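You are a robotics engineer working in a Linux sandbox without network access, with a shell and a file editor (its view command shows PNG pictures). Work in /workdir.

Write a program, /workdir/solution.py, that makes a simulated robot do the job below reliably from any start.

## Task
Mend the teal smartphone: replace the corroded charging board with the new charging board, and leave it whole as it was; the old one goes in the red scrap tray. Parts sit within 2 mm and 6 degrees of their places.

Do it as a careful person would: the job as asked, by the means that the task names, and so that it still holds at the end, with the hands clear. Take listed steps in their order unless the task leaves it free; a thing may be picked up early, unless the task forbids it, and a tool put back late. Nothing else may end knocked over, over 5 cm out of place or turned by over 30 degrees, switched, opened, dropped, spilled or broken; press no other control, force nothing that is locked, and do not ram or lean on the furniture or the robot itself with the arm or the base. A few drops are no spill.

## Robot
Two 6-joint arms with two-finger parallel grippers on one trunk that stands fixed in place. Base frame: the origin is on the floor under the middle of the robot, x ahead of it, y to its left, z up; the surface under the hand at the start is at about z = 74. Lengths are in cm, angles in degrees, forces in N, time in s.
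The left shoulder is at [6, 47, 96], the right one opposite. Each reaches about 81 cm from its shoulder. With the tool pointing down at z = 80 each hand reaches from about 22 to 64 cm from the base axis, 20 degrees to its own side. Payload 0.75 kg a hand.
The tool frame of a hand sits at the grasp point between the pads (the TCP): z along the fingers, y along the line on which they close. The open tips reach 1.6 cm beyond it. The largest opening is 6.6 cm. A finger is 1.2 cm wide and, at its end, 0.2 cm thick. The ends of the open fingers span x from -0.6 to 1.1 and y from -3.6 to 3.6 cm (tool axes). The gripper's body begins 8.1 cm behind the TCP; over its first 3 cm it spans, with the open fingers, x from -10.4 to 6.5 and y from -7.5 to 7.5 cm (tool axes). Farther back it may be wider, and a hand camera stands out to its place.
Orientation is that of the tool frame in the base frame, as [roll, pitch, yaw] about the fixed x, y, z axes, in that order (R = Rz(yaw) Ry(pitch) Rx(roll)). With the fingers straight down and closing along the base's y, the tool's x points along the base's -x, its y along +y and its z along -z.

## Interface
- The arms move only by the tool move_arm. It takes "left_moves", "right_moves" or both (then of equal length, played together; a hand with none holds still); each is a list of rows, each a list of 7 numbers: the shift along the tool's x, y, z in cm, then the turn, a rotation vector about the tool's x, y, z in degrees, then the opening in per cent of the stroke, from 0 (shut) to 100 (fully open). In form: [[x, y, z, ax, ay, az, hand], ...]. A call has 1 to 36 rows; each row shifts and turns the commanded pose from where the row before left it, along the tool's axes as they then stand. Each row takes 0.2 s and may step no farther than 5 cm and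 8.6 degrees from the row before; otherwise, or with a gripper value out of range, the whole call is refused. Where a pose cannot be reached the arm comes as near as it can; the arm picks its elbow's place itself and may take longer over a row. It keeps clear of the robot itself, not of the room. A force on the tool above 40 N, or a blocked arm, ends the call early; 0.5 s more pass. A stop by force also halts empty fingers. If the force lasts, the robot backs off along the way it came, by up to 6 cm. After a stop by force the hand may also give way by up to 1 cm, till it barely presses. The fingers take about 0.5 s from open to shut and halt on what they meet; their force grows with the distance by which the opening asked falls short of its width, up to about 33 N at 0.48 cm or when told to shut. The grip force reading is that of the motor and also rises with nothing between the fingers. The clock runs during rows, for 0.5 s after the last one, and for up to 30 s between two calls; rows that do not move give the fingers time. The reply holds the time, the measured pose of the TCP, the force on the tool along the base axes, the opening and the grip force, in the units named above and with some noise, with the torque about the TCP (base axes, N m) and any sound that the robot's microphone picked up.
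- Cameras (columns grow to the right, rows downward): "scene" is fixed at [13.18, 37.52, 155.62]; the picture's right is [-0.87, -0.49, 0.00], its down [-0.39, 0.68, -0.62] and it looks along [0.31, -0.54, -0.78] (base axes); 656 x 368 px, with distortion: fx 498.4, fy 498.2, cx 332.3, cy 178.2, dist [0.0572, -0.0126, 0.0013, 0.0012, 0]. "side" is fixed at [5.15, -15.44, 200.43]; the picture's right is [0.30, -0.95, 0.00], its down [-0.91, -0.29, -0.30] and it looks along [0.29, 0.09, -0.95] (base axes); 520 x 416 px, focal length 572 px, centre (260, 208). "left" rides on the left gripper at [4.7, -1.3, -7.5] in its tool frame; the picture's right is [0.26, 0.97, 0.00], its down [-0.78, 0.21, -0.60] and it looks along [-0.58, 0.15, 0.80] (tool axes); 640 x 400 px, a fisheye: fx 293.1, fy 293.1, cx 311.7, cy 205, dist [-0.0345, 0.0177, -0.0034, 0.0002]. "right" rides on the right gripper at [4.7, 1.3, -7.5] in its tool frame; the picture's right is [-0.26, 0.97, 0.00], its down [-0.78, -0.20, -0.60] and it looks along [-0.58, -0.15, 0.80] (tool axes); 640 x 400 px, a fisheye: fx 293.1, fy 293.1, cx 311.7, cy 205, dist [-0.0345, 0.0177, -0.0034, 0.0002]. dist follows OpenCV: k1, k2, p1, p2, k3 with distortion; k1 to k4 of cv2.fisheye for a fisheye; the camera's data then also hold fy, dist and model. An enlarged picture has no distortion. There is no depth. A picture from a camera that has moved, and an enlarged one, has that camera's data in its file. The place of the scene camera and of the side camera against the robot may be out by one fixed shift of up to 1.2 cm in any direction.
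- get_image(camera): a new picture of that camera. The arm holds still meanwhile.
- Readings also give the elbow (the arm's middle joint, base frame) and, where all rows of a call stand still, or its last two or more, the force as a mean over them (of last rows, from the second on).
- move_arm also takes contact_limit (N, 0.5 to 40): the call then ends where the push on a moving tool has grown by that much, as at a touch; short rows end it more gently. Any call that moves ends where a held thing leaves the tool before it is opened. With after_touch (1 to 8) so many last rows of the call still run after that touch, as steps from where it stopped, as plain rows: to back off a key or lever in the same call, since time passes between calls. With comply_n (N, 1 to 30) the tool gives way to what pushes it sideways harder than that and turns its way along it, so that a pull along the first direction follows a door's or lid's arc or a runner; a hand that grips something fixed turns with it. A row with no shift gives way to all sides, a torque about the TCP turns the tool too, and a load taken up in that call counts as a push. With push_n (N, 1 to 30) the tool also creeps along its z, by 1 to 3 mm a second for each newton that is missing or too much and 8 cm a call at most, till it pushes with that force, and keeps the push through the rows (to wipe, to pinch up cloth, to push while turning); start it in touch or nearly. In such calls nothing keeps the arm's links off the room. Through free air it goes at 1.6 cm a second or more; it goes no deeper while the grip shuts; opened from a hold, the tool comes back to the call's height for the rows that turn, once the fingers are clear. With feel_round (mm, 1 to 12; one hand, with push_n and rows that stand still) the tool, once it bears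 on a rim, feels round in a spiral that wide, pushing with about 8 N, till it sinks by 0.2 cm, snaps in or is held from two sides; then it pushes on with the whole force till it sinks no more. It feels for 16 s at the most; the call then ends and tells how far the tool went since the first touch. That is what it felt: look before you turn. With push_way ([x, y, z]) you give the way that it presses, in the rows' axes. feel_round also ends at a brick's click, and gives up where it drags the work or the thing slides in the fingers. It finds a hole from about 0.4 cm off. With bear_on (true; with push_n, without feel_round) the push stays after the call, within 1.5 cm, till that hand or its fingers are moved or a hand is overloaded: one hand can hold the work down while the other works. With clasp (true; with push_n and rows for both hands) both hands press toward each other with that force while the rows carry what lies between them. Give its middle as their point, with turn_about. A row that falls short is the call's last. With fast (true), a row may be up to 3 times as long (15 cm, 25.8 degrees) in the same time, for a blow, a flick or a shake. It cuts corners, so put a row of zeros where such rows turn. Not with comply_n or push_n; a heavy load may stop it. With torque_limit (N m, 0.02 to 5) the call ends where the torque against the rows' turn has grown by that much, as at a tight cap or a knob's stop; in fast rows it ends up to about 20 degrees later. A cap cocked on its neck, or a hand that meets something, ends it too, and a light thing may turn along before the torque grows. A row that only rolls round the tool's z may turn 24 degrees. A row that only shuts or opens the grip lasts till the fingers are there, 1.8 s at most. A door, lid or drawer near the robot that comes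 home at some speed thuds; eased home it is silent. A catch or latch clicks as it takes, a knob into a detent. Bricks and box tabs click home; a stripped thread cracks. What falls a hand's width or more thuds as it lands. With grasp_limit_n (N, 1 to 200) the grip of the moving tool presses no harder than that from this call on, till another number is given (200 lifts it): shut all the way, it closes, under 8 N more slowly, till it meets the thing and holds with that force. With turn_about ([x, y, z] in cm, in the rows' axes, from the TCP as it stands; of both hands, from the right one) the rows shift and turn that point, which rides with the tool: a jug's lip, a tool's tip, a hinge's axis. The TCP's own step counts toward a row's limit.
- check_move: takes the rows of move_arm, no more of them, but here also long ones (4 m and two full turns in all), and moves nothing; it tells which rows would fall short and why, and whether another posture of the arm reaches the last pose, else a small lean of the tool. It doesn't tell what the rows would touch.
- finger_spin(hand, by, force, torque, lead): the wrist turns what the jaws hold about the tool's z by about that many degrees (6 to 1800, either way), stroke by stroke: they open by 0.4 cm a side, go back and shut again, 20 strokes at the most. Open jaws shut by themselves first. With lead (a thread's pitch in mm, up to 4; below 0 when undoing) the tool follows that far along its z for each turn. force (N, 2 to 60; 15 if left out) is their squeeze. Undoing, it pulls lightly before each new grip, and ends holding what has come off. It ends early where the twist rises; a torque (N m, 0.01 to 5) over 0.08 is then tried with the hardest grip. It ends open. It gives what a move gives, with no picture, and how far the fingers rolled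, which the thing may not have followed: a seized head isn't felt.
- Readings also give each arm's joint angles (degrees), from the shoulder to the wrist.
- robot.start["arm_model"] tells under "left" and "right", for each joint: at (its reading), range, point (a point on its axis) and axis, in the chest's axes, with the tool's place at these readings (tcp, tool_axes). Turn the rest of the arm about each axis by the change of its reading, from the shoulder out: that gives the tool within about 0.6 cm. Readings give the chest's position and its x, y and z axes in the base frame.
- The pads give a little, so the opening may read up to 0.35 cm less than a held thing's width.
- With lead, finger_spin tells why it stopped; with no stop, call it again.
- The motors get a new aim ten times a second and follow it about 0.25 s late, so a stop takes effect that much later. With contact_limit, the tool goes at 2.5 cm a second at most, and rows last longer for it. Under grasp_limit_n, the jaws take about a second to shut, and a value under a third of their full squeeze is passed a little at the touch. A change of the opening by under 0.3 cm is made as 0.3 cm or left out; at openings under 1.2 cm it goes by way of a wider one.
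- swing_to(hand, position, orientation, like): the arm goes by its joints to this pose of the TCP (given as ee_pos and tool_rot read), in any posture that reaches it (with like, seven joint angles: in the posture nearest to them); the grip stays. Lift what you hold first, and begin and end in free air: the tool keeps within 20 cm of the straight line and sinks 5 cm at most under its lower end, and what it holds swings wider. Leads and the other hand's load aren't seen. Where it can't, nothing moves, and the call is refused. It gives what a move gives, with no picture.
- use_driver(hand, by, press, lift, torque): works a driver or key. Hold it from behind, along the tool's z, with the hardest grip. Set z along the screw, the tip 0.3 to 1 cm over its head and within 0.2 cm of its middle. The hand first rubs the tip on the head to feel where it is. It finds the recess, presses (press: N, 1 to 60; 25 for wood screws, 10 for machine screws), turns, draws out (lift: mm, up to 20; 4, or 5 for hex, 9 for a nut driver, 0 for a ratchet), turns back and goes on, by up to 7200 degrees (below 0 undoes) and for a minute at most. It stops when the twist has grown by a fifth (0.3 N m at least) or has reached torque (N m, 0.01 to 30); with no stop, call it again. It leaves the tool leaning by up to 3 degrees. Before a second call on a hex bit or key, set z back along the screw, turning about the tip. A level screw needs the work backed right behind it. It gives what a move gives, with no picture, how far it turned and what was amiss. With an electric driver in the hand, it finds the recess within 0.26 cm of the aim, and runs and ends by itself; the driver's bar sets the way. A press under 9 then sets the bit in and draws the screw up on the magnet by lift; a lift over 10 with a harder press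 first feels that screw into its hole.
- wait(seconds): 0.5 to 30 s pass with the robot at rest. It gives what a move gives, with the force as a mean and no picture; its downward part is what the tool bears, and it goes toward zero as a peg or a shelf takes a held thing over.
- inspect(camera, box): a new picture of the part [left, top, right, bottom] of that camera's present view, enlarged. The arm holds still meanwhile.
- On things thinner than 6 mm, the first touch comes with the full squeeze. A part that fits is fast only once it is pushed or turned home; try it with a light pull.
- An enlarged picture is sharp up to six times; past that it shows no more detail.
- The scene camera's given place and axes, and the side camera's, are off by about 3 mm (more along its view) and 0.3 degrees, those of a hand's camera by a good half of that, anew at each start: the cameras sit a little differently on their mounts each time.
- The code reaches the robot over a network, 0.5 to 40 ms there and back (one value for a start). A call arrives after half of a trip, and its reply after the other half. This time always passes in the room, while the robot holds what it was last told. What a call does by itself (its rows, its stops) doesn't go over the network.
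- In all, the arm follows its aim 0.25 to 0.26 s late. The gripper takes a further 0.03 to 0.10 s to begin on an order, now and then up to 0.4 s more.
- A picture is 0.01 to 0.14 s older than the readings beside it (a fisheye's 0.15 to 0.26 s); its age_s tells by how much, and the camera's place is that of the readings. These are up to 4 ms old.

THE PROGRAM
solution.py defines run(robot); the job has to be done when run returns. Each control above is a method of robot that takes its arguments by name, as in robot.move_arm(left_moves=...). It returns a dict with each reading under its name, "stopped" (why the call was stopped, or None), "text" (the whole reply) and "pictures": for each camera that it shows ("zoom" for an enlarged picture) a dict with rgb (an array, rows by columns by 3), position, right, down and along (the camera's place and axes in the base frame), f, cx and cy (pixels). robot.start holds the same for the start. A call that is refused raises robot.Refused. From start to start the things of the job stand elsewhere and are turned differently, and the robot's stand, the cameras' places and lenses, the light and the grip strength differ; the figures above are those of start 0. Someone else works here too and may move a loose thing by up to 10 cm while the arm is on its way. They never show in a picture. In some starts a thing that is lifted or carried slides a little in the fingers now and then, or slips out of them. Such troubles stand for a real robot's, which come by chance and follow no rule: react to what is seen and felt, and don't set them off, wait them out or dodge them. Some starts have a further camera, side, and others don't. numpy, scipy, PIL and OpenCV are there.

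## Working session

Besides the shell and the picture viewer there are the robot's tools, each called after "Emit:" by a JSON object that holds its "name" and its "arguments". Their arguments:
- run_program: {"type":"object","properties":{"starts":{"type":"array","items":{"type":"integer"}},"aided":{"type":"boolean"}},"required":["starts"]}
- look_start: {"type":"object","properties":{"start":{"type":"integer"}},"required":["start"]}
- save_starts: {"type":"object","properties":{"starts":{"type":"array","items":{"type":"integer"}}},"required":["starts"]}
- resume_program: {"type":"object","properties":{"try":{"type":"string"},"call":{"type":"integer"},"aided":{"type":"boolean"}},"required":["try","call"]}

Start 0 reads:
time_s: 0.0
left_ee_pos: [37.92, 17.69, 99.27]
left_tool_rot: [179.5, -0.6, 179.9]
left_force: [-0.1, 1.2, 0.3]
left_ft_torque: [0.06, 0.0, -0.01]
left_finger_gap: 6.61
left_grip_force: 0.0
left_joint angles: [42.6, 15.7, 0.0, 82.0, 0.0, 83.1, 42.5]
left_elbow: [16.2, 37.6, 123.3]
right_ee_pos: [35.27, -22.4, 100.5]
right_tool_rot: [-179.8, -0.5, -180.0]
right_force: [0.5, 0.1, 0.1]
right_ft_torque: [-0.04, 0.05, 0.02]
right_finger_gap: 6.61
right_grip_force: 0.0
right_joint angles: [40.0, 5.5, 0.0, 93.7, 0.1, 81.3, 39.8]
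right_elbow: [12.71, -41.3, 125.3]
chest position: [0.01, 0.0, 96.0]
chest axes: [[1.0, -0.0002, 0.0], [0.0002, 1.0, 0.0], [0.0, 0.0, 1.0]]
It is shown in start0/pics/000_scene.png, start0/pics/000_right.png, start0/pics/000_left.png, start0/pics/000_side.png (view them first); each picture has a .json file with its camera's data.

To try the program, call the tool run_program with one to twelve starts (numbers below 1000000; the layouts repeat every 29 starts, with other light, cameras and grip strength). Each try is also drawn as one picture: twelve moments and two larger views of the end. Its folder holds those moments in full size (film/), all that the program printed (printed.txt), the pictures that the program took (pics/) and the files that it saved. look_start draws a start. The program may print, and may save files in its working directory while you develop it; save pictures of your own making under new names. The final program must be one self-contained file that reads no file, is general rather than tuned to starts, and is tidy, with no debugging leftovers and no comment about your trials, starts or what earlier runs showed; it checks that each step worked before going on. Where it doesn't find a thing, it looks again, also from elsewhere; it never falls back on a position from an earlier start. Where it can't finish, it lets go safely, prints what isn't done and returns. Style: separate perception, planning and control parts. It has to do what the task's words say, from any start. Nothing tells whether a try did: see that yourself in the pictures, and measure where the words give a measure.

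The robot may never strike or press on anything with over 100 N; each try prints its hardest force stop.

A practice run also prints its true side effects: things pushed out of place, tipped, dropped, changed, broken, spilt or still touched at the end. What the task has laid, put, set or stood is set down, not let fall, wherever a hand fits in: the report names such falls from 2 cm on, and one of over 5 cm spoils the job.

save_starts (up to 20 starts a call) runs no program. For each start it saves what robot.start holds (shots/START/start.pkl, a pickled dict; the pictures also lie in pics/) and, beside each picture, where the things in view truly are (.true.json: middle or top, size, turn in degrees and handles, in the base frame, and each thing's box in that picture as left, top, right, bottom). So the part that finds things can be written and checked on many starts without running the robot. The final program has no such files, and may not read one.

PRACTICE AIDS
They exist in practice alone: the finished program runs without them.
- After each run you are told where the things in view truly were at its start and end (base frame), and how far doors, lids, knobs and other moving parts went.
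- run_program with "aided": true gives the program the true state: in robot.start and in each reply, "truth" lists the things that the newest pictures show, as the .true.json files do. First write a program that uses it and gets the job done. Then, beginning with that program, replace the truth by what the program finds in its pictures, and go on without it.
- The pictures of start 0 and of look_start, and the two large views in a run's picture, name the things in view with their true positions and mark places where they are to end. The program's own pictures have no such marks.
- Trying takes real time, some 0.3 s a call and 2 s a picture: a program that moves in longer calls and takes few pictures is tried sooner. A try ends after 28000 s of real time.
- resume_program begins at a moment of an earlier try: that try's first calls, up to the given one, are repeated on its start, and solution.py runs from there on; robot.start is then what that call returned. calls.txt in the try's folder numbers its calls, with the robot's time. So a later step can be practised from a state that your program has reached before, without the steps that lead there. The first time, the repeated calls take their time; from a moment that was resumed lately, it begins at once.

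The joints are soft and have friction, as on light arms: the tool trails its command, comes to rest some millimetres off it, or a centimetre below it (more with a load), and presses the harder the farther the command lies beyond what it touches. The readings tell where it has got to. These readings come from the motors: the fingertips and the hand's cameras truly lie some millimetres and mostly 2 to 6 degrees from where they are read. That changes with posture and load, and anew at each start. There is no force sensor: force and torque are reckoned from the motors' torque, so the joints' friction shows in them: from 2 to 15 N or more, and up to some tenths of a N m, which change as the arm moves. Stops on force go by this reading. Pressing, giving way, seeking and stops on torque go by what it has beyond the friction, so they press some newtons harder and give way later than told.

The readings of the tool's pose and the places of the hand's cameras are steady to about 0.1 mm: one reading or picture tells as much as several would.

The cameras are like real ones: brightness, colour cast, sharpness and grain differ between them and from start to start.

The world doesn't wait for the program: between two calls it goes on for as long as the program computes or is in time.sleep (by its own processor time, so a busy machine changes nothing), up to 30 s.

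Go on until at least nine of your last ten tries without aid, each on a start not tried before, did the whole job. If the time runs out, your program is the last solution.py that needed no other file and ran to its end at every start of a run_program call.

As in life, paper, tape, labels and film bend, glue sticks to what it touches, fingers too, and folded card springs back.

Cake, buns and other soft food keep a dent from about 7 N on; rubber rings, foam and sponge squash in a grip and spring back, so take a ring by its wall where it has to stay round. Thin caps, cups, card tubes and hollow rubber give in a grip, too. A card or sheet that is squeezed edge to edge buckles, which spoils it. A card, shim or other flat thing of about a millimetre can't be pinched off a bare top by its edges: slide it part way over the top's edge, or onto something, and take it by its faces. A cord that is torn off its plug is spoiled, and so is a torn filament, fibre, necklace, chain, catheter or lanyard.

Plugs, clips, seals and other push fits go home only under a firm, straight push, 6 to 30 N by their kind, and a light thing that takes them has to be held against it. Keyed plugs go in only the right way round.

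```bash
cd /workdir; ls -laR . | head -50; nproc; free -g; python3 -V; pip list 2>/dev/null | head -50
```

```text
.:
total 16
drwxr-xr-x  4 agent agent 4096 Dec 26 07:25 .
drwxr-xr-x 22 root  root  4096 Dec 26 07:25 ..
drwxr-xr-x  2 agent agent 4096 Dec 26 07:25 pics
drwxr-xr-x  3 agent agent 4096 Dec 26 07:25 start0

./pics:
total 8
drwxr-xr-x 2 agent agent 4096 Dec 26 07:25 .
drwxr-xr-x 4 agent agent 4096 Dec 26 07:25 ..

./start0:
total 12
drwxr-xr-x 3 agent agent 4096 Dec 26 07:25 .
drwxr-xr-x 4 agent agent 4096 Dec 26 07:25 ..
drwxr-xr-x 2 agent agent 4096 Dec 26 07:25 pics

./start0/pics:
total 1320
drwxr-xr-x 2 agent agent   4096 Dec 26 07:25 .
drwxr-xr-x 3 agent agent   4096 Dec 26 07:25 ..
-rw-r--r-- 1 agent agent    272 Jan  1  1970 000_left.json
-rw-r--r-- 1 agent agent 283108 Jan  1  1970 000_left.png
-rw-r--r-- 1 agent agent    275 Jan  1  1970 000_right.json
-rw-r--r-- 1 agent agent 379959 Jan  1  1970 000_right.png
-rw-r--r-- 1 agent agent    275 Jan  1  1970 000_scene.json
-rw-r--r-- 1 agent agent 332522 Jan  1  1970 000_scene.png
-rw-r--r-- 1 agent agent    196 Jan  1  1970 000_side.json
-rw-r--r-- 1 agent agent 322503 Jan  1  1970 000_side.png
2
               total        used        free      shared  buff/cache   available
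Mem:               3           0           3           0           0           3
Swap:              0           0           0
Python 3.13.15
```

View /workdir/start0/pics/000_scene.png

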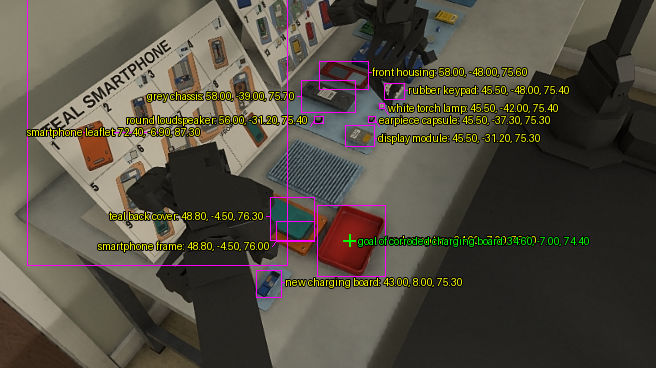

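View /workdir/start0/pics/000_right.png

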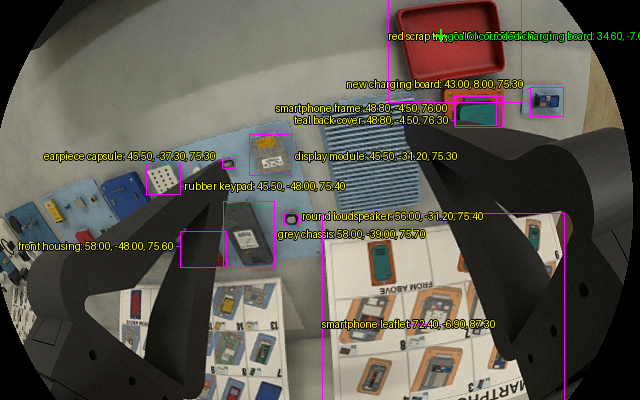

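View /workdir/start0/pics/000_left.png

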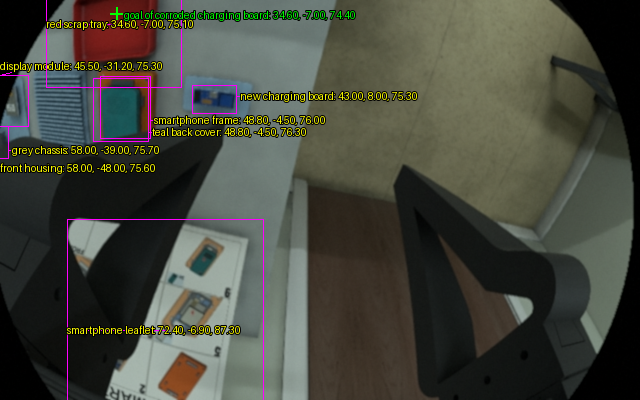

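View /workdir/start0/pics/000_side.png

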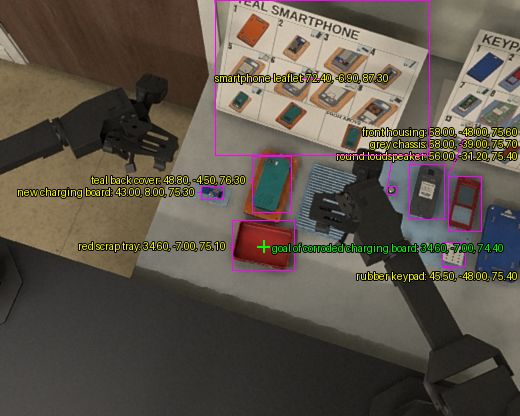

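Emit:
{"name": "save_starts", "arguments": {"starts": [0,1,2,3,4,5,6,7,8,9,10,11,12,13,14,15,16,17,18,19]}}

```text
shots/0: start.pkl, pics/000_scene.true.json, pics/000_right.true.json, pics/000_left.true.json, pics/000_side.true.json
shots/1: start.pkl, pics/000_scene.true.json, pics/000_right.true.json, pics/000_left.true.json, pics/000_side.true.json
shots/2: start.pkl, pics/000_scene.true.json, pics/000_right.true.json, pics/000_left.true.json, pics/000_side.true.json
shots/3: start.pkl, pics/000_scene.true.json, pics/000_right.true.json, pics/000_left.true.json, pics/000_side.true.json
shots/4: start.pkl, pics/000_scene.true.json, pics/000_right.true.json, pics/000_left.true.json, pics/000_side.true.json
shots/5: start.pkl, pics/000_scene.true.json, pics/000_right.true.json, pics/000_left.true.json, pics/000_side.true.json
shots/6: start.pkl, pics/000_scene.true.json, pics/000_right.true.json, pics/000_left.true.json, pics/000_side.true.json
shots/7: start.pkl, pics/000_scene.true.json, pics/000_right.true.json, pics/000_left.true.json, pics/000_side.true.json
shots/8: start.pkl, pics/000_scene.true.json, pics/000_right.true.json, pics/000_left.true.json, pics/000_side.true.json
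shots/9: start.pkl, pics/000_scene.true.json, pics/000_right.true.json, pics/000_left.true.json, pics/000_side.true.json
shots/10: start.pkl, pics/000_scene.true.json, pics/000_right.true.json, pics/000_left.true.json, pics/000_side.true.json
shots/11: start.pkl, pics/000_scene.true.json, pics/000_right.true.json, pics/000_left.true.json, pics/000_side.true.json
shots/12: start.pkl, pics/000_scene.true.json, pics/000_right.true.json, pics/000_left.true.json, pics/000_side.true.json
shots/13: start.pkl, pics/000_scene.true.json, pics/000_right.true.json, pics/000_left.true.json, pics/000_side.true.json
shots/14: start.pkl, pics/000_scene.true.json, pics/000_right.true.json, pics/000_left.true.json, pics/000_side.true.json
shots/15: start.pkl, pics/000_scene.true.json, pics/000_right.true.json, pics/000_left.true.json, pics/000_side.true.json
shots/16: start.pkl, pics/000_scene.true.json, pics/000_right.true.json, pics/000_left.true.json, pics/000_side.true.json
shots/17: start.pkl, pics/000_scene.true.json, pics/000_right.true.json, pics/000_left.true.json, pics/000_side.true.json
shots/18: start.pkl, pics/000_scene.true.json, pics/000_right.true.json, pics/000_left.true.json, pics/000_side.true.json
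shots/19: start.pkl, pics/000_scene.true.json, pics/000_right.true.json, pics/000_left.true.json, pics/000_side.true.json
```

```bash
cd /workdir; cat start0/pics/*.json; python3 -c "
import numpy, scipy, cv2, PIL; print(numpy.__version__, scipy.__version__, cv2.__version__, PIL.__version__)"; python3 -c "import matplotlib; print(matplotlib.__version__)"; python3 -c "import torch"; python3 -c "import sklearn"; which gcc g++
```

```text
{"position": [33.27, 16.38, 106.83], "right": [-0.254, 0.9671, 0.0121], "down": [0.7816, 0.1979, 0.5916], "along": [0.5697, 0.1597, -0.8062], "f": 293.1, "cx": 311.7, "cy": 205.0, "fy": 293.1, "dist": [-0.0345, 0.0177, -0.0034, 0.0002], "model": "fisheye", "age_s": 0.222}{"position": [30.72, -21.12, 108.0], "right": [0.2559, 0.9667, -0.0049], "down": [0.7804, -0.2036, 0.5913], "along": [0.5705, -0.1552, -0.8065], "f": 293.1, "cx": 311.7, "cy": 205.0, "fy": 293.1, "dist": [-0.0345, 0.0177, -0.0034, 0.0002], "model": "fisheye", "age_s": 0.249}{"position": [13.18, 37.52, 155.62], "right": [-0.8702, -0.4927, 0.0], "down": [-0.3855, 0.6809, -0.6228], "along": [0.3068, -0.5419, -0.7824], "f": 498.4, "cx": 332.3, "cy": 178.2, "fy": 498.2, "dist": [0.0572, -0.0126, 0.0013, 0.0012, 0], "model": "radial", "age_s": 0.029}{"position": [5.15, -15.44, 200.43], "right": [0.3033, -0.9529, 0.0], "down": [-0.9083, -0.2891, -0.3024], "along": [0.2882, 0.0917, -0.9532], "f": 571.5, "cx": 260.0, "cy": 208.0, "age_s": 0.025}2.3.5 1.16.1 4.12.0 12.3.0Traceback (most recent call last):
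  File "<string>", line 1, in <module>
    import matplotlib; print(matplotlib.__version__)
    ^^^^^^^^^^^^^^^^^
ModuleNotFoundError: No module named 'matplotlib'
Traceback (most recent call last):
  File "<string>", line 1, in <module>
    import torch
ModuleNotFoundError: No module named 'torch'
Traceback (most recent call last):
  File "<string>", line 1, in <module>
    import sklearn
ModuleNotFoundError: No module named 'sklearn'
which: no gcc in (/usr/local/sbin:/usr/local/bin:/usr/sbin:/usr/bin:/sbin:/bin)
which: no g++ in (/usr/local/sbin:/usr/local/bin:/usr/sbin:/usr/bin:/sbin:/bin)
```

```bash
cd /workdir; ls shots/0 shots/0/pics; cat shots/0/pics/000_scene.true.json; echo; python3 -c "
import pickle
s=pickle.load(open('shots/0/start.pkl','rb'))
for k,v in s.items():
    if k!='pictures': print(k,':',v)
for k,v in s['pictures'].items():
    print(k,{a:(b if a!='rgb' else b.shape) for a,b in v.items()})
"
```

```text
shots/0:
pics
start.pkl

shots/0/pics:
000_left.json
000_left.png
000_left.true.json
000_right.json
000_right.png
000_right.true.json
000_scene.json
000_scene.png
000_scene.true.json
000_side.json
000_side.png
000_side.true.json
{"time_s": 0.0, "things": [{"name": "new charging board", "centre": [43.0, 8.0, 75.3], "size": [5.0, 1.8, 0.5], "yaw": -90.0, "tilt": 0, "foot_top_z": [75.1, 75.6], "box": [256, 270, 281, 297]}, {"name": "smartphone frame", "centre": [48.8, -4.5, 76.0], "size": [5.8, 12.6, 1.1], "yaw": -90.0, "tilt": 0, "foot_top_z": [75.4, 76.5], "box": [276, 221, 314, 241]}, {"name": "teal back cover", "centre": [48.8, -4.5, 76.3], "size": [5.8, 12.6, 1.0], "yaw": -90.0, "tilt": 0, "foot_top_z": [75.9, 76.8], "box": [270, 197, 314, 240]}, {"name": "scrap", "top": [34.6, -7.0, 74.4], "size": [11.9, 8.4], "yaw": -84.0}, {"name": "display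 module", "centre": [45.5, -31.2, 75.3], "size": [4.0, 5.0, 0.4], "yaw": -90.0, "tilt": 0, "foot_top_z": [75.1, 75.5], "box": [345, 125, 374, 146]}, {"name": "red scrap tray", "centre": [34.6, -7.0, 75.1], "size": [12.5, 9.0, 2.2], "yaw": -84.0, "tilt": 0, "foot_top_z": [74.0, 76.2], "box": [317, 205, 385, 276]}, {"name": "earpiece capsule", "centre": [45.5, -37.3, 75.3], "size": [1.8, 0.9, 0.4], "yaw": -90.0, "tilt": 0, "foot_top_z": [75.1, 75.5], "box": [368, 116, 375, 122]}, {"name": "white torch lamp", "centre": [45.5, -42.0, 75.4], "size": [1.2, 1.2, 0.6], "yaw": -90.0, "tilt": 0, "foot_top_z": [75.1, 75.6], "box": [379, 103, 384, 108]}, {"name": "round loudspeaker", "centre": [56.0, -31.2, 75.4], "size": [2.0, 2.0, 0.5], "yaw": -90.0, "tilt": 0, "foot_top_z": [75.1, 75.6], "box": [314, 116, 323, 123]}, {"name": "rubber keypad", "centre": [45.5, -48.0, 75.4], "size": [4.4, 4.2, 0.6], "yaw": -90.0, "tilt": 0, "foot_top_z": [75.1, 75.7], "box": [384, 83, 404, 99]}, {"name": "grey chassis", "centre": [58.0, -39.0, 75.7], "size": [5.4, 12.4, 1.1], "yaw": -90.0, "tilt": 0, "foot_top_z": [75.1, 76.2], "box": [301, 80, 355, 112]}, {"name": "front housing", "centre": [58.0, -48.0, 75.6], "size": [5.4, 12.4, 1.0], "yaw": -90.0, "tilt": 0, "foot_top_z": [75.1, 76.1], "box": [319, 61, 368, 89]}, {"name": "smartphone leaflet", "centre": [72.4, -6.9, 87.3], "size": [42.0, 19.3, 26.5], "yaw": -93.0, "tilt": 0, "foot_top_z": [74.0, 100.5], "box": [27, -4, 287, 265]}]}
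stopped : None
text : time_s: 0.0
left_ee_pos: [37.92, 17.69, 99.27]
left_tool_rot: [179.5, -0.6, 179.9]
left_force: [-0.1, 1.2, 0.3]
left_ft_torque: [0.06, 0.0, -0.01]
left_finger_gap: 6.61
left_grip_force: 0.0
left_joint angles: [42.6, 15.7, 0.0, 82.0, 0.0, 83.1, 42.5]
left_elbow: [16.2, 37.6, 123.3]
right_ee_pos: [35.27, -22.4, 100.5]
right_tool_rot: [-179.8, -0.5, -180.0]
right_force: [0.5, 0.1, 0.1]
right_ft_torque: [-0.04, 0.05, 0.02]
right_finger_gap: 6.61
right_grip_force: 0.0
right_joint angles: [40.0, 5.5, 0.0, 93.7, 0.1, 81.3, 39.8]
right_elbow: [12.71, -41.3, 125.3]
chest position: [0.01, 0.0, 96.0]
chest axes: [[1.0, -0.0002, 0.0], [0.0002, 1.0, 0.0], [0.0, 0.0, 1.0]]
time_s : 0.0
left_ee_pos : [37.92, 17.69, 99.27]
left_tool_rot : [179.5, -0.6, 179.9]
left_force : [-0.1, 1.2, 0.3]
left_ft_torque : [0.06, 0.0, -0.01]
left_finger_gap : 6.61
left_grip_force : 0.0
left_joint angles : [42.6, 15.7, 0.0, 82.0, 0.0, 83.1, 42.5]
left_elbow : [16.2, 37.6, 123.3]
right_ee_pos : [35.27, -22.4, 100.5]
right_tool_rot : [-179.8, -0.5, -180.0]
right_force : [0.5, 0.1, 0.1]
right_ft_torque : [-0.04, 0.05, 0.02]
right_finger_gap : 6.61
right_grip_force : 0.0
right_joint angles : [40.0, 5.5, 0.0, 93.7, 0.1, 81.3, 39.8]
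right_elbow : [12.71, -41.3, 125.3]
chest position : [0.01, 0.0, 96.0]
chest axes : [[1.0, -0.0002, 0.0], [0.0002, 1.0, 0.0], [0.0, 0.0, 1.0]]
arm_model : {'left': {'at': [42.57, 15.71, 0.0, 81.98, 0.03, 83.09, 42.46], 'range': [[-175.0, 175.0], [-104.0, 70.0], [0.0, 0.0], [2.0, 178.0], [-175.0, 175.0], [-105.0, 126.0], [-175.0, 175.0]], 'point': [[6.0, 47.0, -4.8], [6.0, 47.0, 0.0], [6.0, 47.0, 0.0], [16.21, 37.63, 27.27], [30.8, 24.22, 24.59], [38.1, 17.52, 23.25], [37.99, 17.61, 12.78]], 'axis': [[0.0, 0.0, -1.0], [0.6764, 0.7365, 0.0], [0.0, 0.0, 0.0], [0.6764, 0.7365, 0.0], [-0.7299, 0.6704, 0.1339], [0.6764, 0.7365, -0.0005], [0.0104, -0.0088, 0.9999]], 'slides': [False, False, False, False, False, False, False], 'tcp': [37.9, 17.69, 3.28], 'tool_axes': [[-1.0, 0.0009, 0.0096], [0.001, 1.0, 0.0088], [-0.0096, 0.0088, -0.9999]]}, 'right': {'at': [39.97, 5.52, 0.0, 93.7, 0.14, 81.33, 39.84], 'range': [[-175.0, 175.0], [-104.0, 70.0], [0.0, 0.0], [2.0, 178.0], [-175.0, 175.0], [-105.0, 126.0], [-175.0, 175.0]], 'point': [[6.0, -47.0, -4.81], [6.0, -47.0, 0.0], [6.0, -47.0, 0.0], [12.75, -41.34, 29.29], [27.88, -28.66, 26.08], [35.45, -22.32, 24.48], [35.35, -22.36, 14.01]], 'axis': [[0.0, 0.0, 1.0], [-0.6424, 0.7664, 0.0], [0.0, 0.0, 0.0], [-0.6424, 0.7664, 0.0], [0.7565, 0.6341, -0.1602], [-0.6421, 0.7666, 0.0025], [-0.009, -0.0043, -1.0]], 'slides': [False, False, False, False, False, False, False], 'tcp': [35.28, -22.4, 4.51], 'tool_axes': [[-1.0, -0.0011, 0.0082], [-0.0011, 1.0, -0.0043], [-0.0082, -0.0043, -1.0]]}}
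scene {'position': array([ 13.18,  37.52, 155.62]), 'right': array([-0.8702, -0.4927,  0.    ]), 'down': array([-0.3855,  0.6809, -0.6228]), 'along': array([ 0.3068, -0.5419, -0.7824]), 'f': 498.4, 'cx': 332.3, 'cy': 178.2, 'fy': 498.2, 'dist': array([ 0.0572, -0.0126,  0.0013,  0.0012,  0.    ]), 'model': 'radial', 'age_s': 0.029, 'rgb': (368, 656, 3)}
right {'position': array([ 30.72, -21.12, 108.  ]), 'right': array([ 0.2559,  0.9667, -0.0049]), 'down': array([ 0.7804, -0.2036,  0.5913]), 'along': array([ 0.5705, -0.1552, -0.8065]), 'f': 293.1, 'cx': 311.7, 'cy': 205.0, 'fy': 293.1, 'dist': array([-0.0345,  0.0177, -0.0034,  0.0002]), 'model': 'fisheye', 'age_s': 0.249, 'rgb': (400, 640, 3)}
left {'position': array([ 33.27,  16.38, 106.83]), 'right': array([-0.254 ,  0.9671,  0.0121]), 'down': array([0.7816, 0.1979, 0.5916]), 'along': array([ 0.5697,  0.1597, -0.8062]), 'f': 293.1, 'cx': 311.7, 'cy': 205.0, 'fy': 293.1, 'dist': array([-0.0345,  0.0177, -0.0034,  0.0002]), 'model': 'fisheye', 'age_s': 0.222, 'rgb': (400, 640, 3)}
side {'position': array([  5.15, -15.44, 200.43]), 'right': array([ 0.3033, -0.9529,  0.    ]), 'down': array([-0.9083, -0.2891, -0.3024]), 'along': array([ 0.2882,  0.0917, -0.9532]), 'f': 571.5, 'cx': 260.0, 'cy': 208.0, 'age_s': 0.025, 'rgb': (416, 520, 3)}
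```

Emit:
{"name": "save_starts", "arguments": {"starts": [20,21,22,23,24,25,26,27,28]}}

```text
shots/20: start.pkl, pics/000_scene.true.json, pics/000_right.true.json, pics/000_left.true.json, pics/000_side.true.json
shots/21: start.pkl, pics/000_scene.true.json, pics/000_right.true.json, pics/000_left.true.json, pics/000_side.true.json
shots/22: start.pkl, pics/000_scene.true.json, pics/000_right.true.json, pics/000_left.true.json, pics/000_side.true.json
shots/23: start.pkl, pics/000_scene.true.json, pics/000_right.true.json, pics/000_left.true.json, pics/000_side.true.json
shots/24: start.pkl, pics/000_scene.true.json, pics/000_right.true.json, pics/000_left.true.json, pics/000_side.true.json
shots/25: start.pkl, pics/000_scene.true.json, pics/000_right.true.json, pics/000_left.true.json, pics/000_side.true.json
shots/26: start.pkl, pics/000_scene.true.json, pics/000_right.true.json, pics/000_left.true.json, pics/000_side.true.json
shots/27: start.pkl, pics/000_scene.true.json, pics/000_right.true.json, pics/000_left.true.json, pics/000_side.true.json
shots/28: start.pkl, pics/000_scene.true.json, pics/000_right.true.json, pics/000_left.true.json, pics/000_side.true.json
```

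```bash
cd /workdir; mkdir -p tools view; cat > tools/ov.py <<'E'
import pickle,json,glob,numpy as np,cv2
for s in range(29):
    st=pickle.load(open(f'shots/{s}/start.pkl','rb'))
    th={}
    for f in glob.glob(f'shots/{s}/pics/*.true.json'):
        for t in json.load(open(f))['things']: th[t['name']]=t
    def g(n):
        t=th.get(n)
        return None if t is None else (t.get('centre'),t['yaw'])
    print(s,list(st['pictures']),'ph',g('smartphone frame'),'nb',g('new charging board'),'tr',g('red scrap tray'),'lf',g('smartphone leaflet'), st['left_ee_pos'],st['right_ee_pos'],st['chest position'])
    print('     ',[n for n in th], st['pictures']['scene']['position'])
ims=[pickle.load(open(f'shots/{s}/start.pkl','rb'))['pictures']['scene']['rgb'] for s in range(29)]
print([i.shape for i in ims])
for k in range(0,29,9):
    sub=[cv2.resize(i,(656,368)) for i in ims[k:k+9]]
    while len(sub)<9: sub.append(np.zeros_like(sub[0]))
    m=np.vstack([np.hstack(sub[i*3:i*3+3]) for i in range(3)])
    cv2.imwrite(f'view/scene{k}.png',m[...,::-1])
E
python3 tools/ov.py
```

```text
0 ['scene', 'right', 'left', 'side'] ph ([48.8, -4.5, 76.0], -90.0) nb ([43.0, 8.0, 75.3], -90.0) tr ([34.6, -7.0, 75.1], -84.0) lf ([72.4, -6.9, 87.3], -93.0) [37.92, 17.69, 99.27] [35.27, -22.4, 100.5] [0.01, 0.0, 96.0]
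      ['new charging board', 'smartphone frame', 'teal back cover', 'scrap', 'display module', 'red scrap tray', 'earpiece capsule', 'white torch lamp', 'round loudspeaker', 'rubber keypad', 'grey chassis', 'front housing', 'smartphone leaflet'] [ 13.18  37.52 155.62]
1 ['scene', 'right', 'left', 'side'] ph ([43.8, 5.5, 76.0], -90.0) nb ([38.0, 18.0, 75.3], -90.0) tr ([48.5, 19.5, 75.1], -90.0) lf ([71.0, 5.8, 87.3], -89.0) [41.31, 31.02, 100.12] [28.82, -3.15, 107.86] [0.01, 0.01, 96.01]
      ['new charging board', 'smartphone frame', 'teal back cover', 'scrap', 'red scrap tray', 'display module', 'smartphone leaflet', 'earpiece capsule', 'round loudspeaker'] [ 22.63 -53.95 133.22]
2 ['scene', 'right', 'left', 'side'] ph ([43.8, 0.5, 76.0], -90.0) nb ([38.0, 13.0, 75.3], -90.0) tr ([48.5, 14.5, 75.1], -90.0) lf ([72.2, -1.3, 87.3], -91.0) [38.56, 26.11, 103.2] [33.22, -12.32, 101.65] [0.01, -0.01, 96.01]
      ['new charging board', 'smartphone frame', 'teal back cover', 'scrap', 'display module', 'red scrap tray', 'earpiece capsule', 'round loudspeaker', 'white torch lamp', 'grey chassis', 'rubber keypad', 'smartphone leaflet'] [ 25.04 -54.89 141.72]
3 ['scene', 'right', 'left', 'side'] ph ([48.8, -9.5, 76.0], -90.0) nb ([43.0, 3.0, 75.3], -90.0) tr ([53.5, 4.5, 75.1], -90.0) lf ([77.2, -13.9, 87.3], -77.0) [27.85, 8.2, 105.32] [35.56, -21.98, 99.07] [0.01, -0.0, 95.99]
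      ['new charging board', 'smartphone frame', 'teal back cover', 'scrap', 'display module', 'earpiece capsule', 'round loudspeaker', 'white torch lamp', 'grey chassis', 'red scrap tray', 'rubber keypad', 'smartphone leaflet'] [ 28.09 -74.98 135.61]
4 ['scene', 'right', 'left', 'side'] ph ([43.8, -4.5, 76.0], -90.0) nb ([38.0, 8.0, 75.3], -90.0) tr ([30.1, 4.9, 75.1], 100.0) lf ([70.7, -6.4, 87.3], -85.0) [26.38, 12.08, 108.15] [37.57, -18.35, 101.79] [0.02, 0.0, 96.0]
      ['new charging board', 'smartphone frame', 'teal back cover', 'scrap', 'display module', 'round loudspeaker', 'earpiece capsule', 'red scrap tray', 'white torch lamp', 'grey chassis', 'smartphone leaflet', 'rubber keypad', 'front housing'] [ 71.27 -40.69 152.57]
5 ['scene', 'right', 'left', 'side'] ph ([48.8, -4.5, 76.0], -90.0) nb ([43.0, 8.0, 75.3], -90.0) tr ([53.5, 9.5, 75.1], -90.0) lf None [33.89, 10.28, 101.2] [31.66, -15.78, 106.29] [-0.0, -0.0, 96.01]
      ['new charging board', 'smartphone frame', 'teal back cover', 'scrap', 'red scrap tray', 'display module', 'earpiece capsule', 'round loudspeaker', 'white torch lamp'] [ 10.19 -76.1  169.15]
6 ['scene', 'right', 'left', 'side'] ph ([48.8, 5.5, 76.0], -90.0) nb ([43.0, 18.0, 75.3], -90.0) tr ([53.5, 19.5, 75.1], -90.0) lf None [32.86, 25.78, 106.53] [34.35, -8.54, 101.33] [0.01, -0.01, 96.0]
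      ['new charging board', 'smartphone frame', 'teal back cover', 'scrap', 'display module', 'earpiece capsule', 'round loudspeaker', 'white torch lamp', 'red scrap tray', 'grey chassis', 'rubber keypad'] [ 25.47  66.54 138.6 ]
7 ['scene', 'right', 'left', 'side'] ph ([43.8, -4.5, 76.0], -90.0) nb ([38.0, 8.0, 75.3], -90.0) tr ([48.5, 9.5, 75.1], -90.0) lf None [33.65, 11.03, 100.44] [31.77, -15.61, 106.96] [0.0, -0.01, 96.01]
      ['new charging board', 'smartphone frame', 'teal back cover', 'scrap', 'red scrap tray', 'display module', 'earpiece capsule', 'round loudspeaker', 'white torch lamp', 'grey chassis'] [ 13.14 -60.07 139.5 ]
8 ['scene', 'right', 'left', 'side'] ph ([48.8, -14.5, 76.0], -90.0) nb ([43.0, -2.0, 75.3], -90.0) tr ([53.5, -0.5, 75.1], -90.0) lf ([72.3, -15.0, 87.3], -93.0) [28.59, 4.74, 104.71] [47.04, -36.84, 102.1] [0.01, -0.0, 95.99]
      ['new charging board', 'smartphone frame', 'teal back cover', 'scrap', 'display module', 'round loudspeaker', 'earpiece capsule', 'white torch lamp', 'grey chassis', 'rubber keypad', 'front housing', 'smartphone leaflet', 'red scrap tray'] [ 22.57  47.1  128.6 ]
9 ['scene', 'right', 'left', 'side'] ph ([48.8, -4.5, 76.0], -90.0) nb ([43.0, 8.0, 75.3], -90.0) tr ([53.5, 9.5, 75.1], -90.0) lf ([74.7, -10.3, 87.3], -85.0) [32.48, 14.29, 104.12] [37.05, -19.39, 99.2] [0.01, -0.02, 96.01]
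      ['new charging board', 'smartphone frame', 'teal back cover', 'scrap', 'display module', 'earpiece capsule', 'round loudspeaker', 'white torch lamp', 'red scrap tray', 'grey chassis', 'rubber keypad', 'smartphone leaflet', 'front housing'] [ 71.72  30.95 155.23]
10 ['scene', 'right', 'left', 'side'] ph ([48.8, -4.5, 76.0], -90.0) nb ([43.0, 8.0, 75.3], -90.0) tr ([53.5, 9.5, 75.1], -90.0) lf None [32.6, 13.82, 99.18] [32.62, -13.81, 102.65] [0.0, 0.01, 96.02]
      ['new charging board', 'smartphone frame', 'teal back cover', 'scrap', 'red scrap tray', 'display module', 'earpiece capsule', 'round loudspeaker', 'white torch lamp', 'grey chassis'] [ 10.72  88.88 145.5 ]
11 ['scene', 'right', 'left', 'side'] ph ([48.8, -4.5, 76.0], -90.0) nb ([43.0, 8.0, 75.3], -90.0) tr ([52.9, 8.0, 75.1], 126.0) lf ([73.8, -6.1, 87.3], -97.0) [33.02, 12.84, 104.26] [38.3, -16.7, 97.84] [-0.01, -0.02, 96.0]
      ['new charging board', 'smartphone frame', 'teal back cover', 'scrap', 'display module', 'earpiece capsule', 'round loudspeaker', 'white torch lamp', 'red scrap tray', 'grey chassis', 'rubber keypad', 'smartphone leaflet', 'front housing'] [ 30.81  41.21 151.25]
12 ['scene', 'right', 'left', 'side'] ph ([48.8, 5.5, 76.0], -90.0) nb ([43.0, 18.0, 75.3], -90.0) tr ([53.5, 19.5, 75.1], -90.0) lf None [33.03, 25.68, 106.98] [28.26, -6.44, 106.62] [0.01, 0.01, 96.01]
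      ['new charging board', 'smartphone frame', 'teal back cover', 'scrap', 'display module', 'red scrap tray', 'earpiece capsule', 'white torch lamp', 'round loudspeaker'] [ 25.36 -43.31 145.38]
13 ['scene', 'right', 'left', 'side'] ph ([43.8, 0.5, 76.0], -90.0) nb ([38.0, 13.0, 75.3], -90.0) tr ([28.0, 9.1, 75.1], 33.0) lf ([71.2, -6.0, 87.3], -84.0) [36.91, 19.72, 103.02] [33.34, -11.93, 99.57] [0.0, -0.01, 96.0]
      ['new charging board', 'smartphone frame', 'teal back cover', 'scrap', 'display module', 'red scrap tray', 'earpiece capsule', 'round loudspeaker', 'white torch lamp', 'grey chassis', 'rubber keypad', 'smartphone leaflet', 'front housing'] [ -4.58  39.95 153.28]
14 ['scene', 'right', 'left', 'side'] ph ([43.8, 5.5, 76.0], -90.0) nb ([38.0, 18.0, 75.3], -90.0) tr ([48.5, 19.5, 75.1], -90.0) lf ([71.1, 0.5, 87.3], -92.0) [43.1, 36.28, 105.41] [34.16, -9.22, 101.05] [-0.0, -0.01, 96.0]
      ['new charging board', 'smartphone frame', 'teal back cover', 'scrap', 'display module', 'earpiece capsule', 'round loudspeaker', 'white torch lamp', 'red scrap tray', 'grey chassis', 'rubber keypad', 'smartphone leaflet', 'front housing'] [-37.72 -61.25 208.06]
15 ['scene', 'right', 'left', 'side'] ph ([48.8, -9.5, 76.0], -90.0) nb ([43.0, 3.0, 75.3], -90.0) tr ([34.7, 3.1, 75.1], -91.0) lf None [27.26, 9.88, 107.13] [30.54, -17.97, 107.45] [-0.0, 0.01, 96.0]
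      ['new charging board', 'smartphone frame', 'teal back cover', 'scrap', 'red scrap tray', 'display module', 'earpiece capsule'] [ 15.77 -98.98 167.22]
16 ['scene', 'right', 'left', 'side'] ph ([48.8, -4.5, 76.0], -90.0) nb ([43.0, 8.1, 75.3], -88.0) tr ([53.5, 9.5, 75.1], -90.0) lf None [33.28, 12.12, 100.18] [26.54, -11.7, 108.28] [0.01, -0.02, 96.0]
      ['new charging board', 'smartphone frame', 'teal back cover', 'scrap', 'red scrap tray', 'display module'] [ 32.16  47.14 146.04]
17 ['scene', 'right', 'left', 'side'] ph ([43.8, 0.5, 76.0], -90.0) nb ([38.0, 13.0, 75.3], -90.0) tr ([48.5, 14.5, 75.1], -90.0) lf ([69.2, -2.8, 87.3], -87.0) [43.93, 24.42, 97.74] [33.88, -10.28, 97.42] [0.01, 0.01, 96.01]
      ['new charging board', 'smartphone frame', 'teal back cover', 'scrap', 'red scrap tray', 'display module', 'earpiece capsule', 'round loudspeaker', 'white torch lamp', 'grey chassis', 'smartphone leaflet', 'rubber keypad', 'front housing'] [ 11.79  42.82 155.25]
18 ['scene', 'right', 'left', 'side'] ph ([43.8, 0.5, 76.0], -90.0) nb ([38.0, 13.0, 75.3], -90.0) tr ([49.7, 12.4, 75.1], -112.0) lf ([72.1, -3.1, 87.3], -84.0) [46.3, 27.96, 97.64] [34.16, -9.18, 101.93] [0.0, -0.0, 96.0]
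      ['new charging board', 'smartphone frame', 'teal back cover', 'scrap', 'red scrap tray', 'display module', 'round loudspeaker', 'earpiece capsule', 'white torch lamp', 'grey chassis', 'smartphone leaflet', 'rubber keypad'] [ 33.49 -63.58 135.81]
19 ['scene', 'right', 'left', 'side'] ph ([48.8, -9.5, 76.0], -90.0) nb ([43.0, 3.0, 75.3], -90.0) tr ([52.5, 6.2, 75.1], -94.0) lf None [33.94, 10.09, 101.67] [34.38, -23.93, 103.48] [-0.0, -0.02, 95.99]
      ['new charging board', 'smartphone frame', 'teal back cover', 'scrap', 'red scrap tray', 'display module', 'earpiece capsule', 'round loudspeaker', 'white torch lamp', 'grey chassis', 'rubber keypad'] [ 35.58 -91.51 172.04]
20 ['scene', 'right', 'left', 'side'] ph ([53.8, -14.5, 76.0], -90.0) nb ([48.0, -2.0, 75.3], -90.0) tr ([57.2, -2.6, 75.1], 174.0) lf None [28.0, 7.62, 107.86] [39.49, -26.62, 103.88] [-0.0, -0.02, 95.99]
      ['new charging board', 'smartphone frame', 'teal back cover', 'scrap', 'display module', 'earpiece capsule', 'round loudspeaker', 'red scrap tray', 'grey chassis', 'rubber keypad'] [ 22.52  49.51 131.19]
21 ['scene', 'right', 'left', 'side'] ph ([48.8, -4.5, 76.0], -90.0) nb ([43.0, 8.0, 75.3], -90.0) tr ([53.5, 9.5, 75.1], -90.0) lf None [37.34, 18.81, 97.84] [33.17, -12.4, 103.15] [0.01, 0.01, 96.01]
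      ['new charging board', 'smartphone frame', 'teal back cover', 'scrap', 'red scrap tray', 'display module', 'round loudspeaker'] [ 21.61 -61.75 133.02]
22 ['scene', 'right', 'left', 'side'] ph ([48.8, -9.5, 76.0], -90.0) nb ([43.0, 3.0, 75.3], -90.0) tr ([52.6, 2.9, 75.1], -56.0) lf ([75.2, -12.6, 87.3], -96.0) [33.37, 11.92, 105.28] [36.77, -19.85, 104.25] [-0.0, -0.01, 95.99]
      ['new charging board', 'smartphone frame', 'teal back cover', 'scrap', 'display module', 'earpiece capsule', 'red scrap tray', 'round loudspeaker', 'white torch lamp', 'grey chassis', 'smartphone leaflet', 'rubber keypad'] [ 23.25  71.17 167.92]
23 ['scene', 'right', 'left', 'side'] ph ([43.8, -4.5, 76.0], -90.0) nb ([38.0, 8.0, 75.3], -90.0) tr ([47.9, 8.3, 75.1], 152.0) lf ([70.6, -7.5, 87.3], -98.0) [32.7, 13.63, 102.4] [37.88, -17.65, 97.94] [0.0, -0.01, 96.0]
      ['new charging board', 'smartphone frame', 'teal back cover', 'scrap', 'display module', 'round loudspeaker', 'earpiece capsule', 'red scrap tray', 'white torch lamp', 'grey chassis', 'smartphone leaflet', 'rubber keypad', 'front housing'] [ -8.78 -39.97 137.07]
24 ['scene', 'right', 'left', 'side'] ph ([43.8, 0.5, 76.0], -90.0) nb ([38.0, 13.0, 75.3], -90.0) tr ([48.5, 14.5, 75.1], -90.0) lf ([71.2, -3.5, 87.3], -84.0) [30.86, 17.43, 106.32] [34.05, -9.63, 98.63] [-0.01, 0.01, 96.0]
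      ['new charging board', 'smartphone frame', 'teal back cover', 'scrap', 'display module', 'earpiece capsule', 'round loudspeaker', 'red scrap tray', 'white torch lamp', 'grey chassis', 'smartphone leaflet', 'rubber keypad', 'front housing'] [ 19.11 -82.54 167.16]
25 ['scene', 'right', 'left', 'side'] ph ([48.8, -4.5, 76.0], -90.0) nb ([43.0, 8.0, 75.3], -90.0) tr ([53.5, 9.5, 75.1], -90.0) lf None [27.39, 9.68, 106.64] [33.41, -11.7, 98.14] [0.0, -0.01, 95.98]
      ['new charging board', 'smartphone frame', 'teal back cover', 'scrap', 'display module', 'earpiece capsule', 'round loudspeaker', 'red scrap tray', 'white torch lamp', 'grey chassis', 'rubber keypad'] [ 19.26 -67.31 136.27]
26 ['scene', 'right', 'left', 'side'] ph ([43.8, -4.5, 76.0], -90.0) nb ([38.0, 8.0, 75.3], -90.0) tr ([48.5, 9.5, 75.1], -90.0) lf ([67.2, -4.7, 87.3], -92.0) [33.9, 10.24, 98.83] [33.34, -11.88, 102.26] [0.0, -0.01, 95.99]
      ['new charging board', 'smartphone frame', 'teal back cover', 'scrap', 'red scrap tray', 'display module', 'earpiece capsule', 'smartphone leaflet', 'white torch lamp', 'grey chassis'] [ 10.31  85.35 153.82]
27 ['scene', 'right', 'left', 'side'] ph ([48.8, -4.5, 76.0], -90.0) nb ([43.0, 8.0, 75.3], -90.0) tr ([53.5, 9.5, 75.1], -90.0) lf None [27.39, 9.73, 106.29] [32.99, -12.95, 102.2] [-0.01, 0.01, 95.99]
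      ['new charging board', 'smartphone frame', 'teal back cover', 'scrap', 'display module', 'earpiece capsule', 'round loudspeaker', 'red scrap tray', 'white torch lamp', 'grey chassis'] [ 37.06 -70.97 132.42]
28 ['scene', 'right', 'left', 'side'] ph ([43.8, -4.5, 76.0], -90.0) nb ([38.0, 8.0, 75.3], -90.0) tr ([49.6, 5.0, 75.1], -179.0) lf None [37.86, 17.7, 98.77] [26.46, -11.85, 107.51] [-0.01, -0.0, 96.01]
      ['new charging board', 'smartphone frame', 'teal back cover', 'scrap', 'red scrap tray', 'display module', 'earpiece capsule'] [-14.15  40.97 131.77]
[(368, 656, 3), (368, 656, 3), (368, 656, 3), (368, 656, 3), (368, 656, 3), (368, 656, 3), (368, 656, 3), (368, 656, 3), (368, 656, 3), (368, 656, 3), (368, 656, 3), (368, 656, 3), (368, 656, 3), (368, 656, 3), (368, 656, 3), (368, 656, 3), (368, 656, 3), (368, 656, 3), (368, 656, 3), (368, 656, 3), (368, 656, 3), (368, 656, 3), (368, 656, 3), (368, 656, 3), (368, 656, 3), (368, 656, 3), (368, 656, 3), (368, 656, 3), (368, 656, 3)]
```

View /workdir/view/scene0.png

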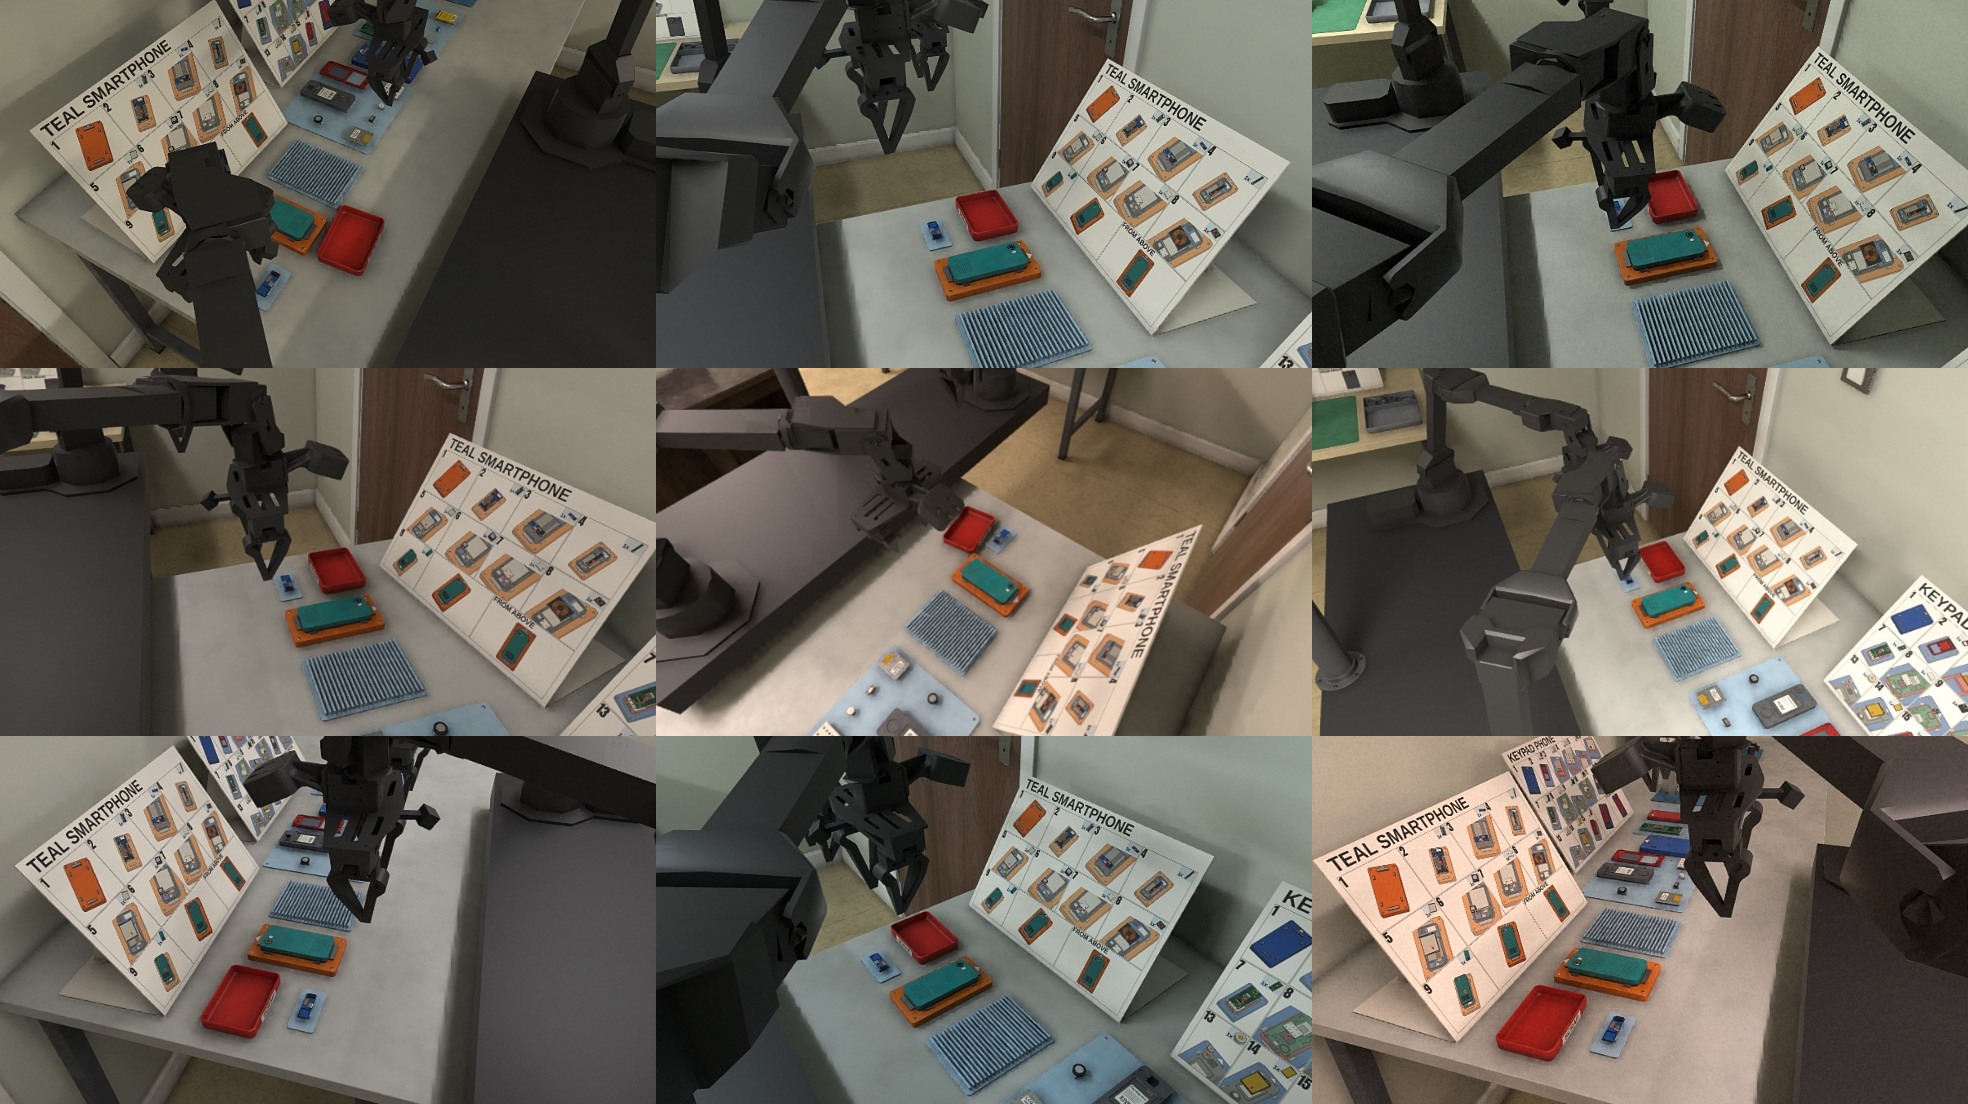

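```bash
cd /workdir; cat > solution.py <<'E'
import numpy as np
def run(robot):
    for box in ([350,50,640,340],[400,70,520,160],[470,100,590,190],[520,140,640,240],[370,110,490,200],[410,150,530,240],[460,180,580,280],[410,180,540,310],[270,220,400,310],[250,205,320,260],[290,180,380,250],[290,280,450,368]):
        r=robot.inspect(camera='scene',box=box)
        print(r['text'][:200], {k:(v if k!='rgb' else v.shape) for k,v in r['pictures']['zoom'].items()})
    print([t for t in r['truth']])
    print(dir(robot))
E
```

```text
(no output)
```

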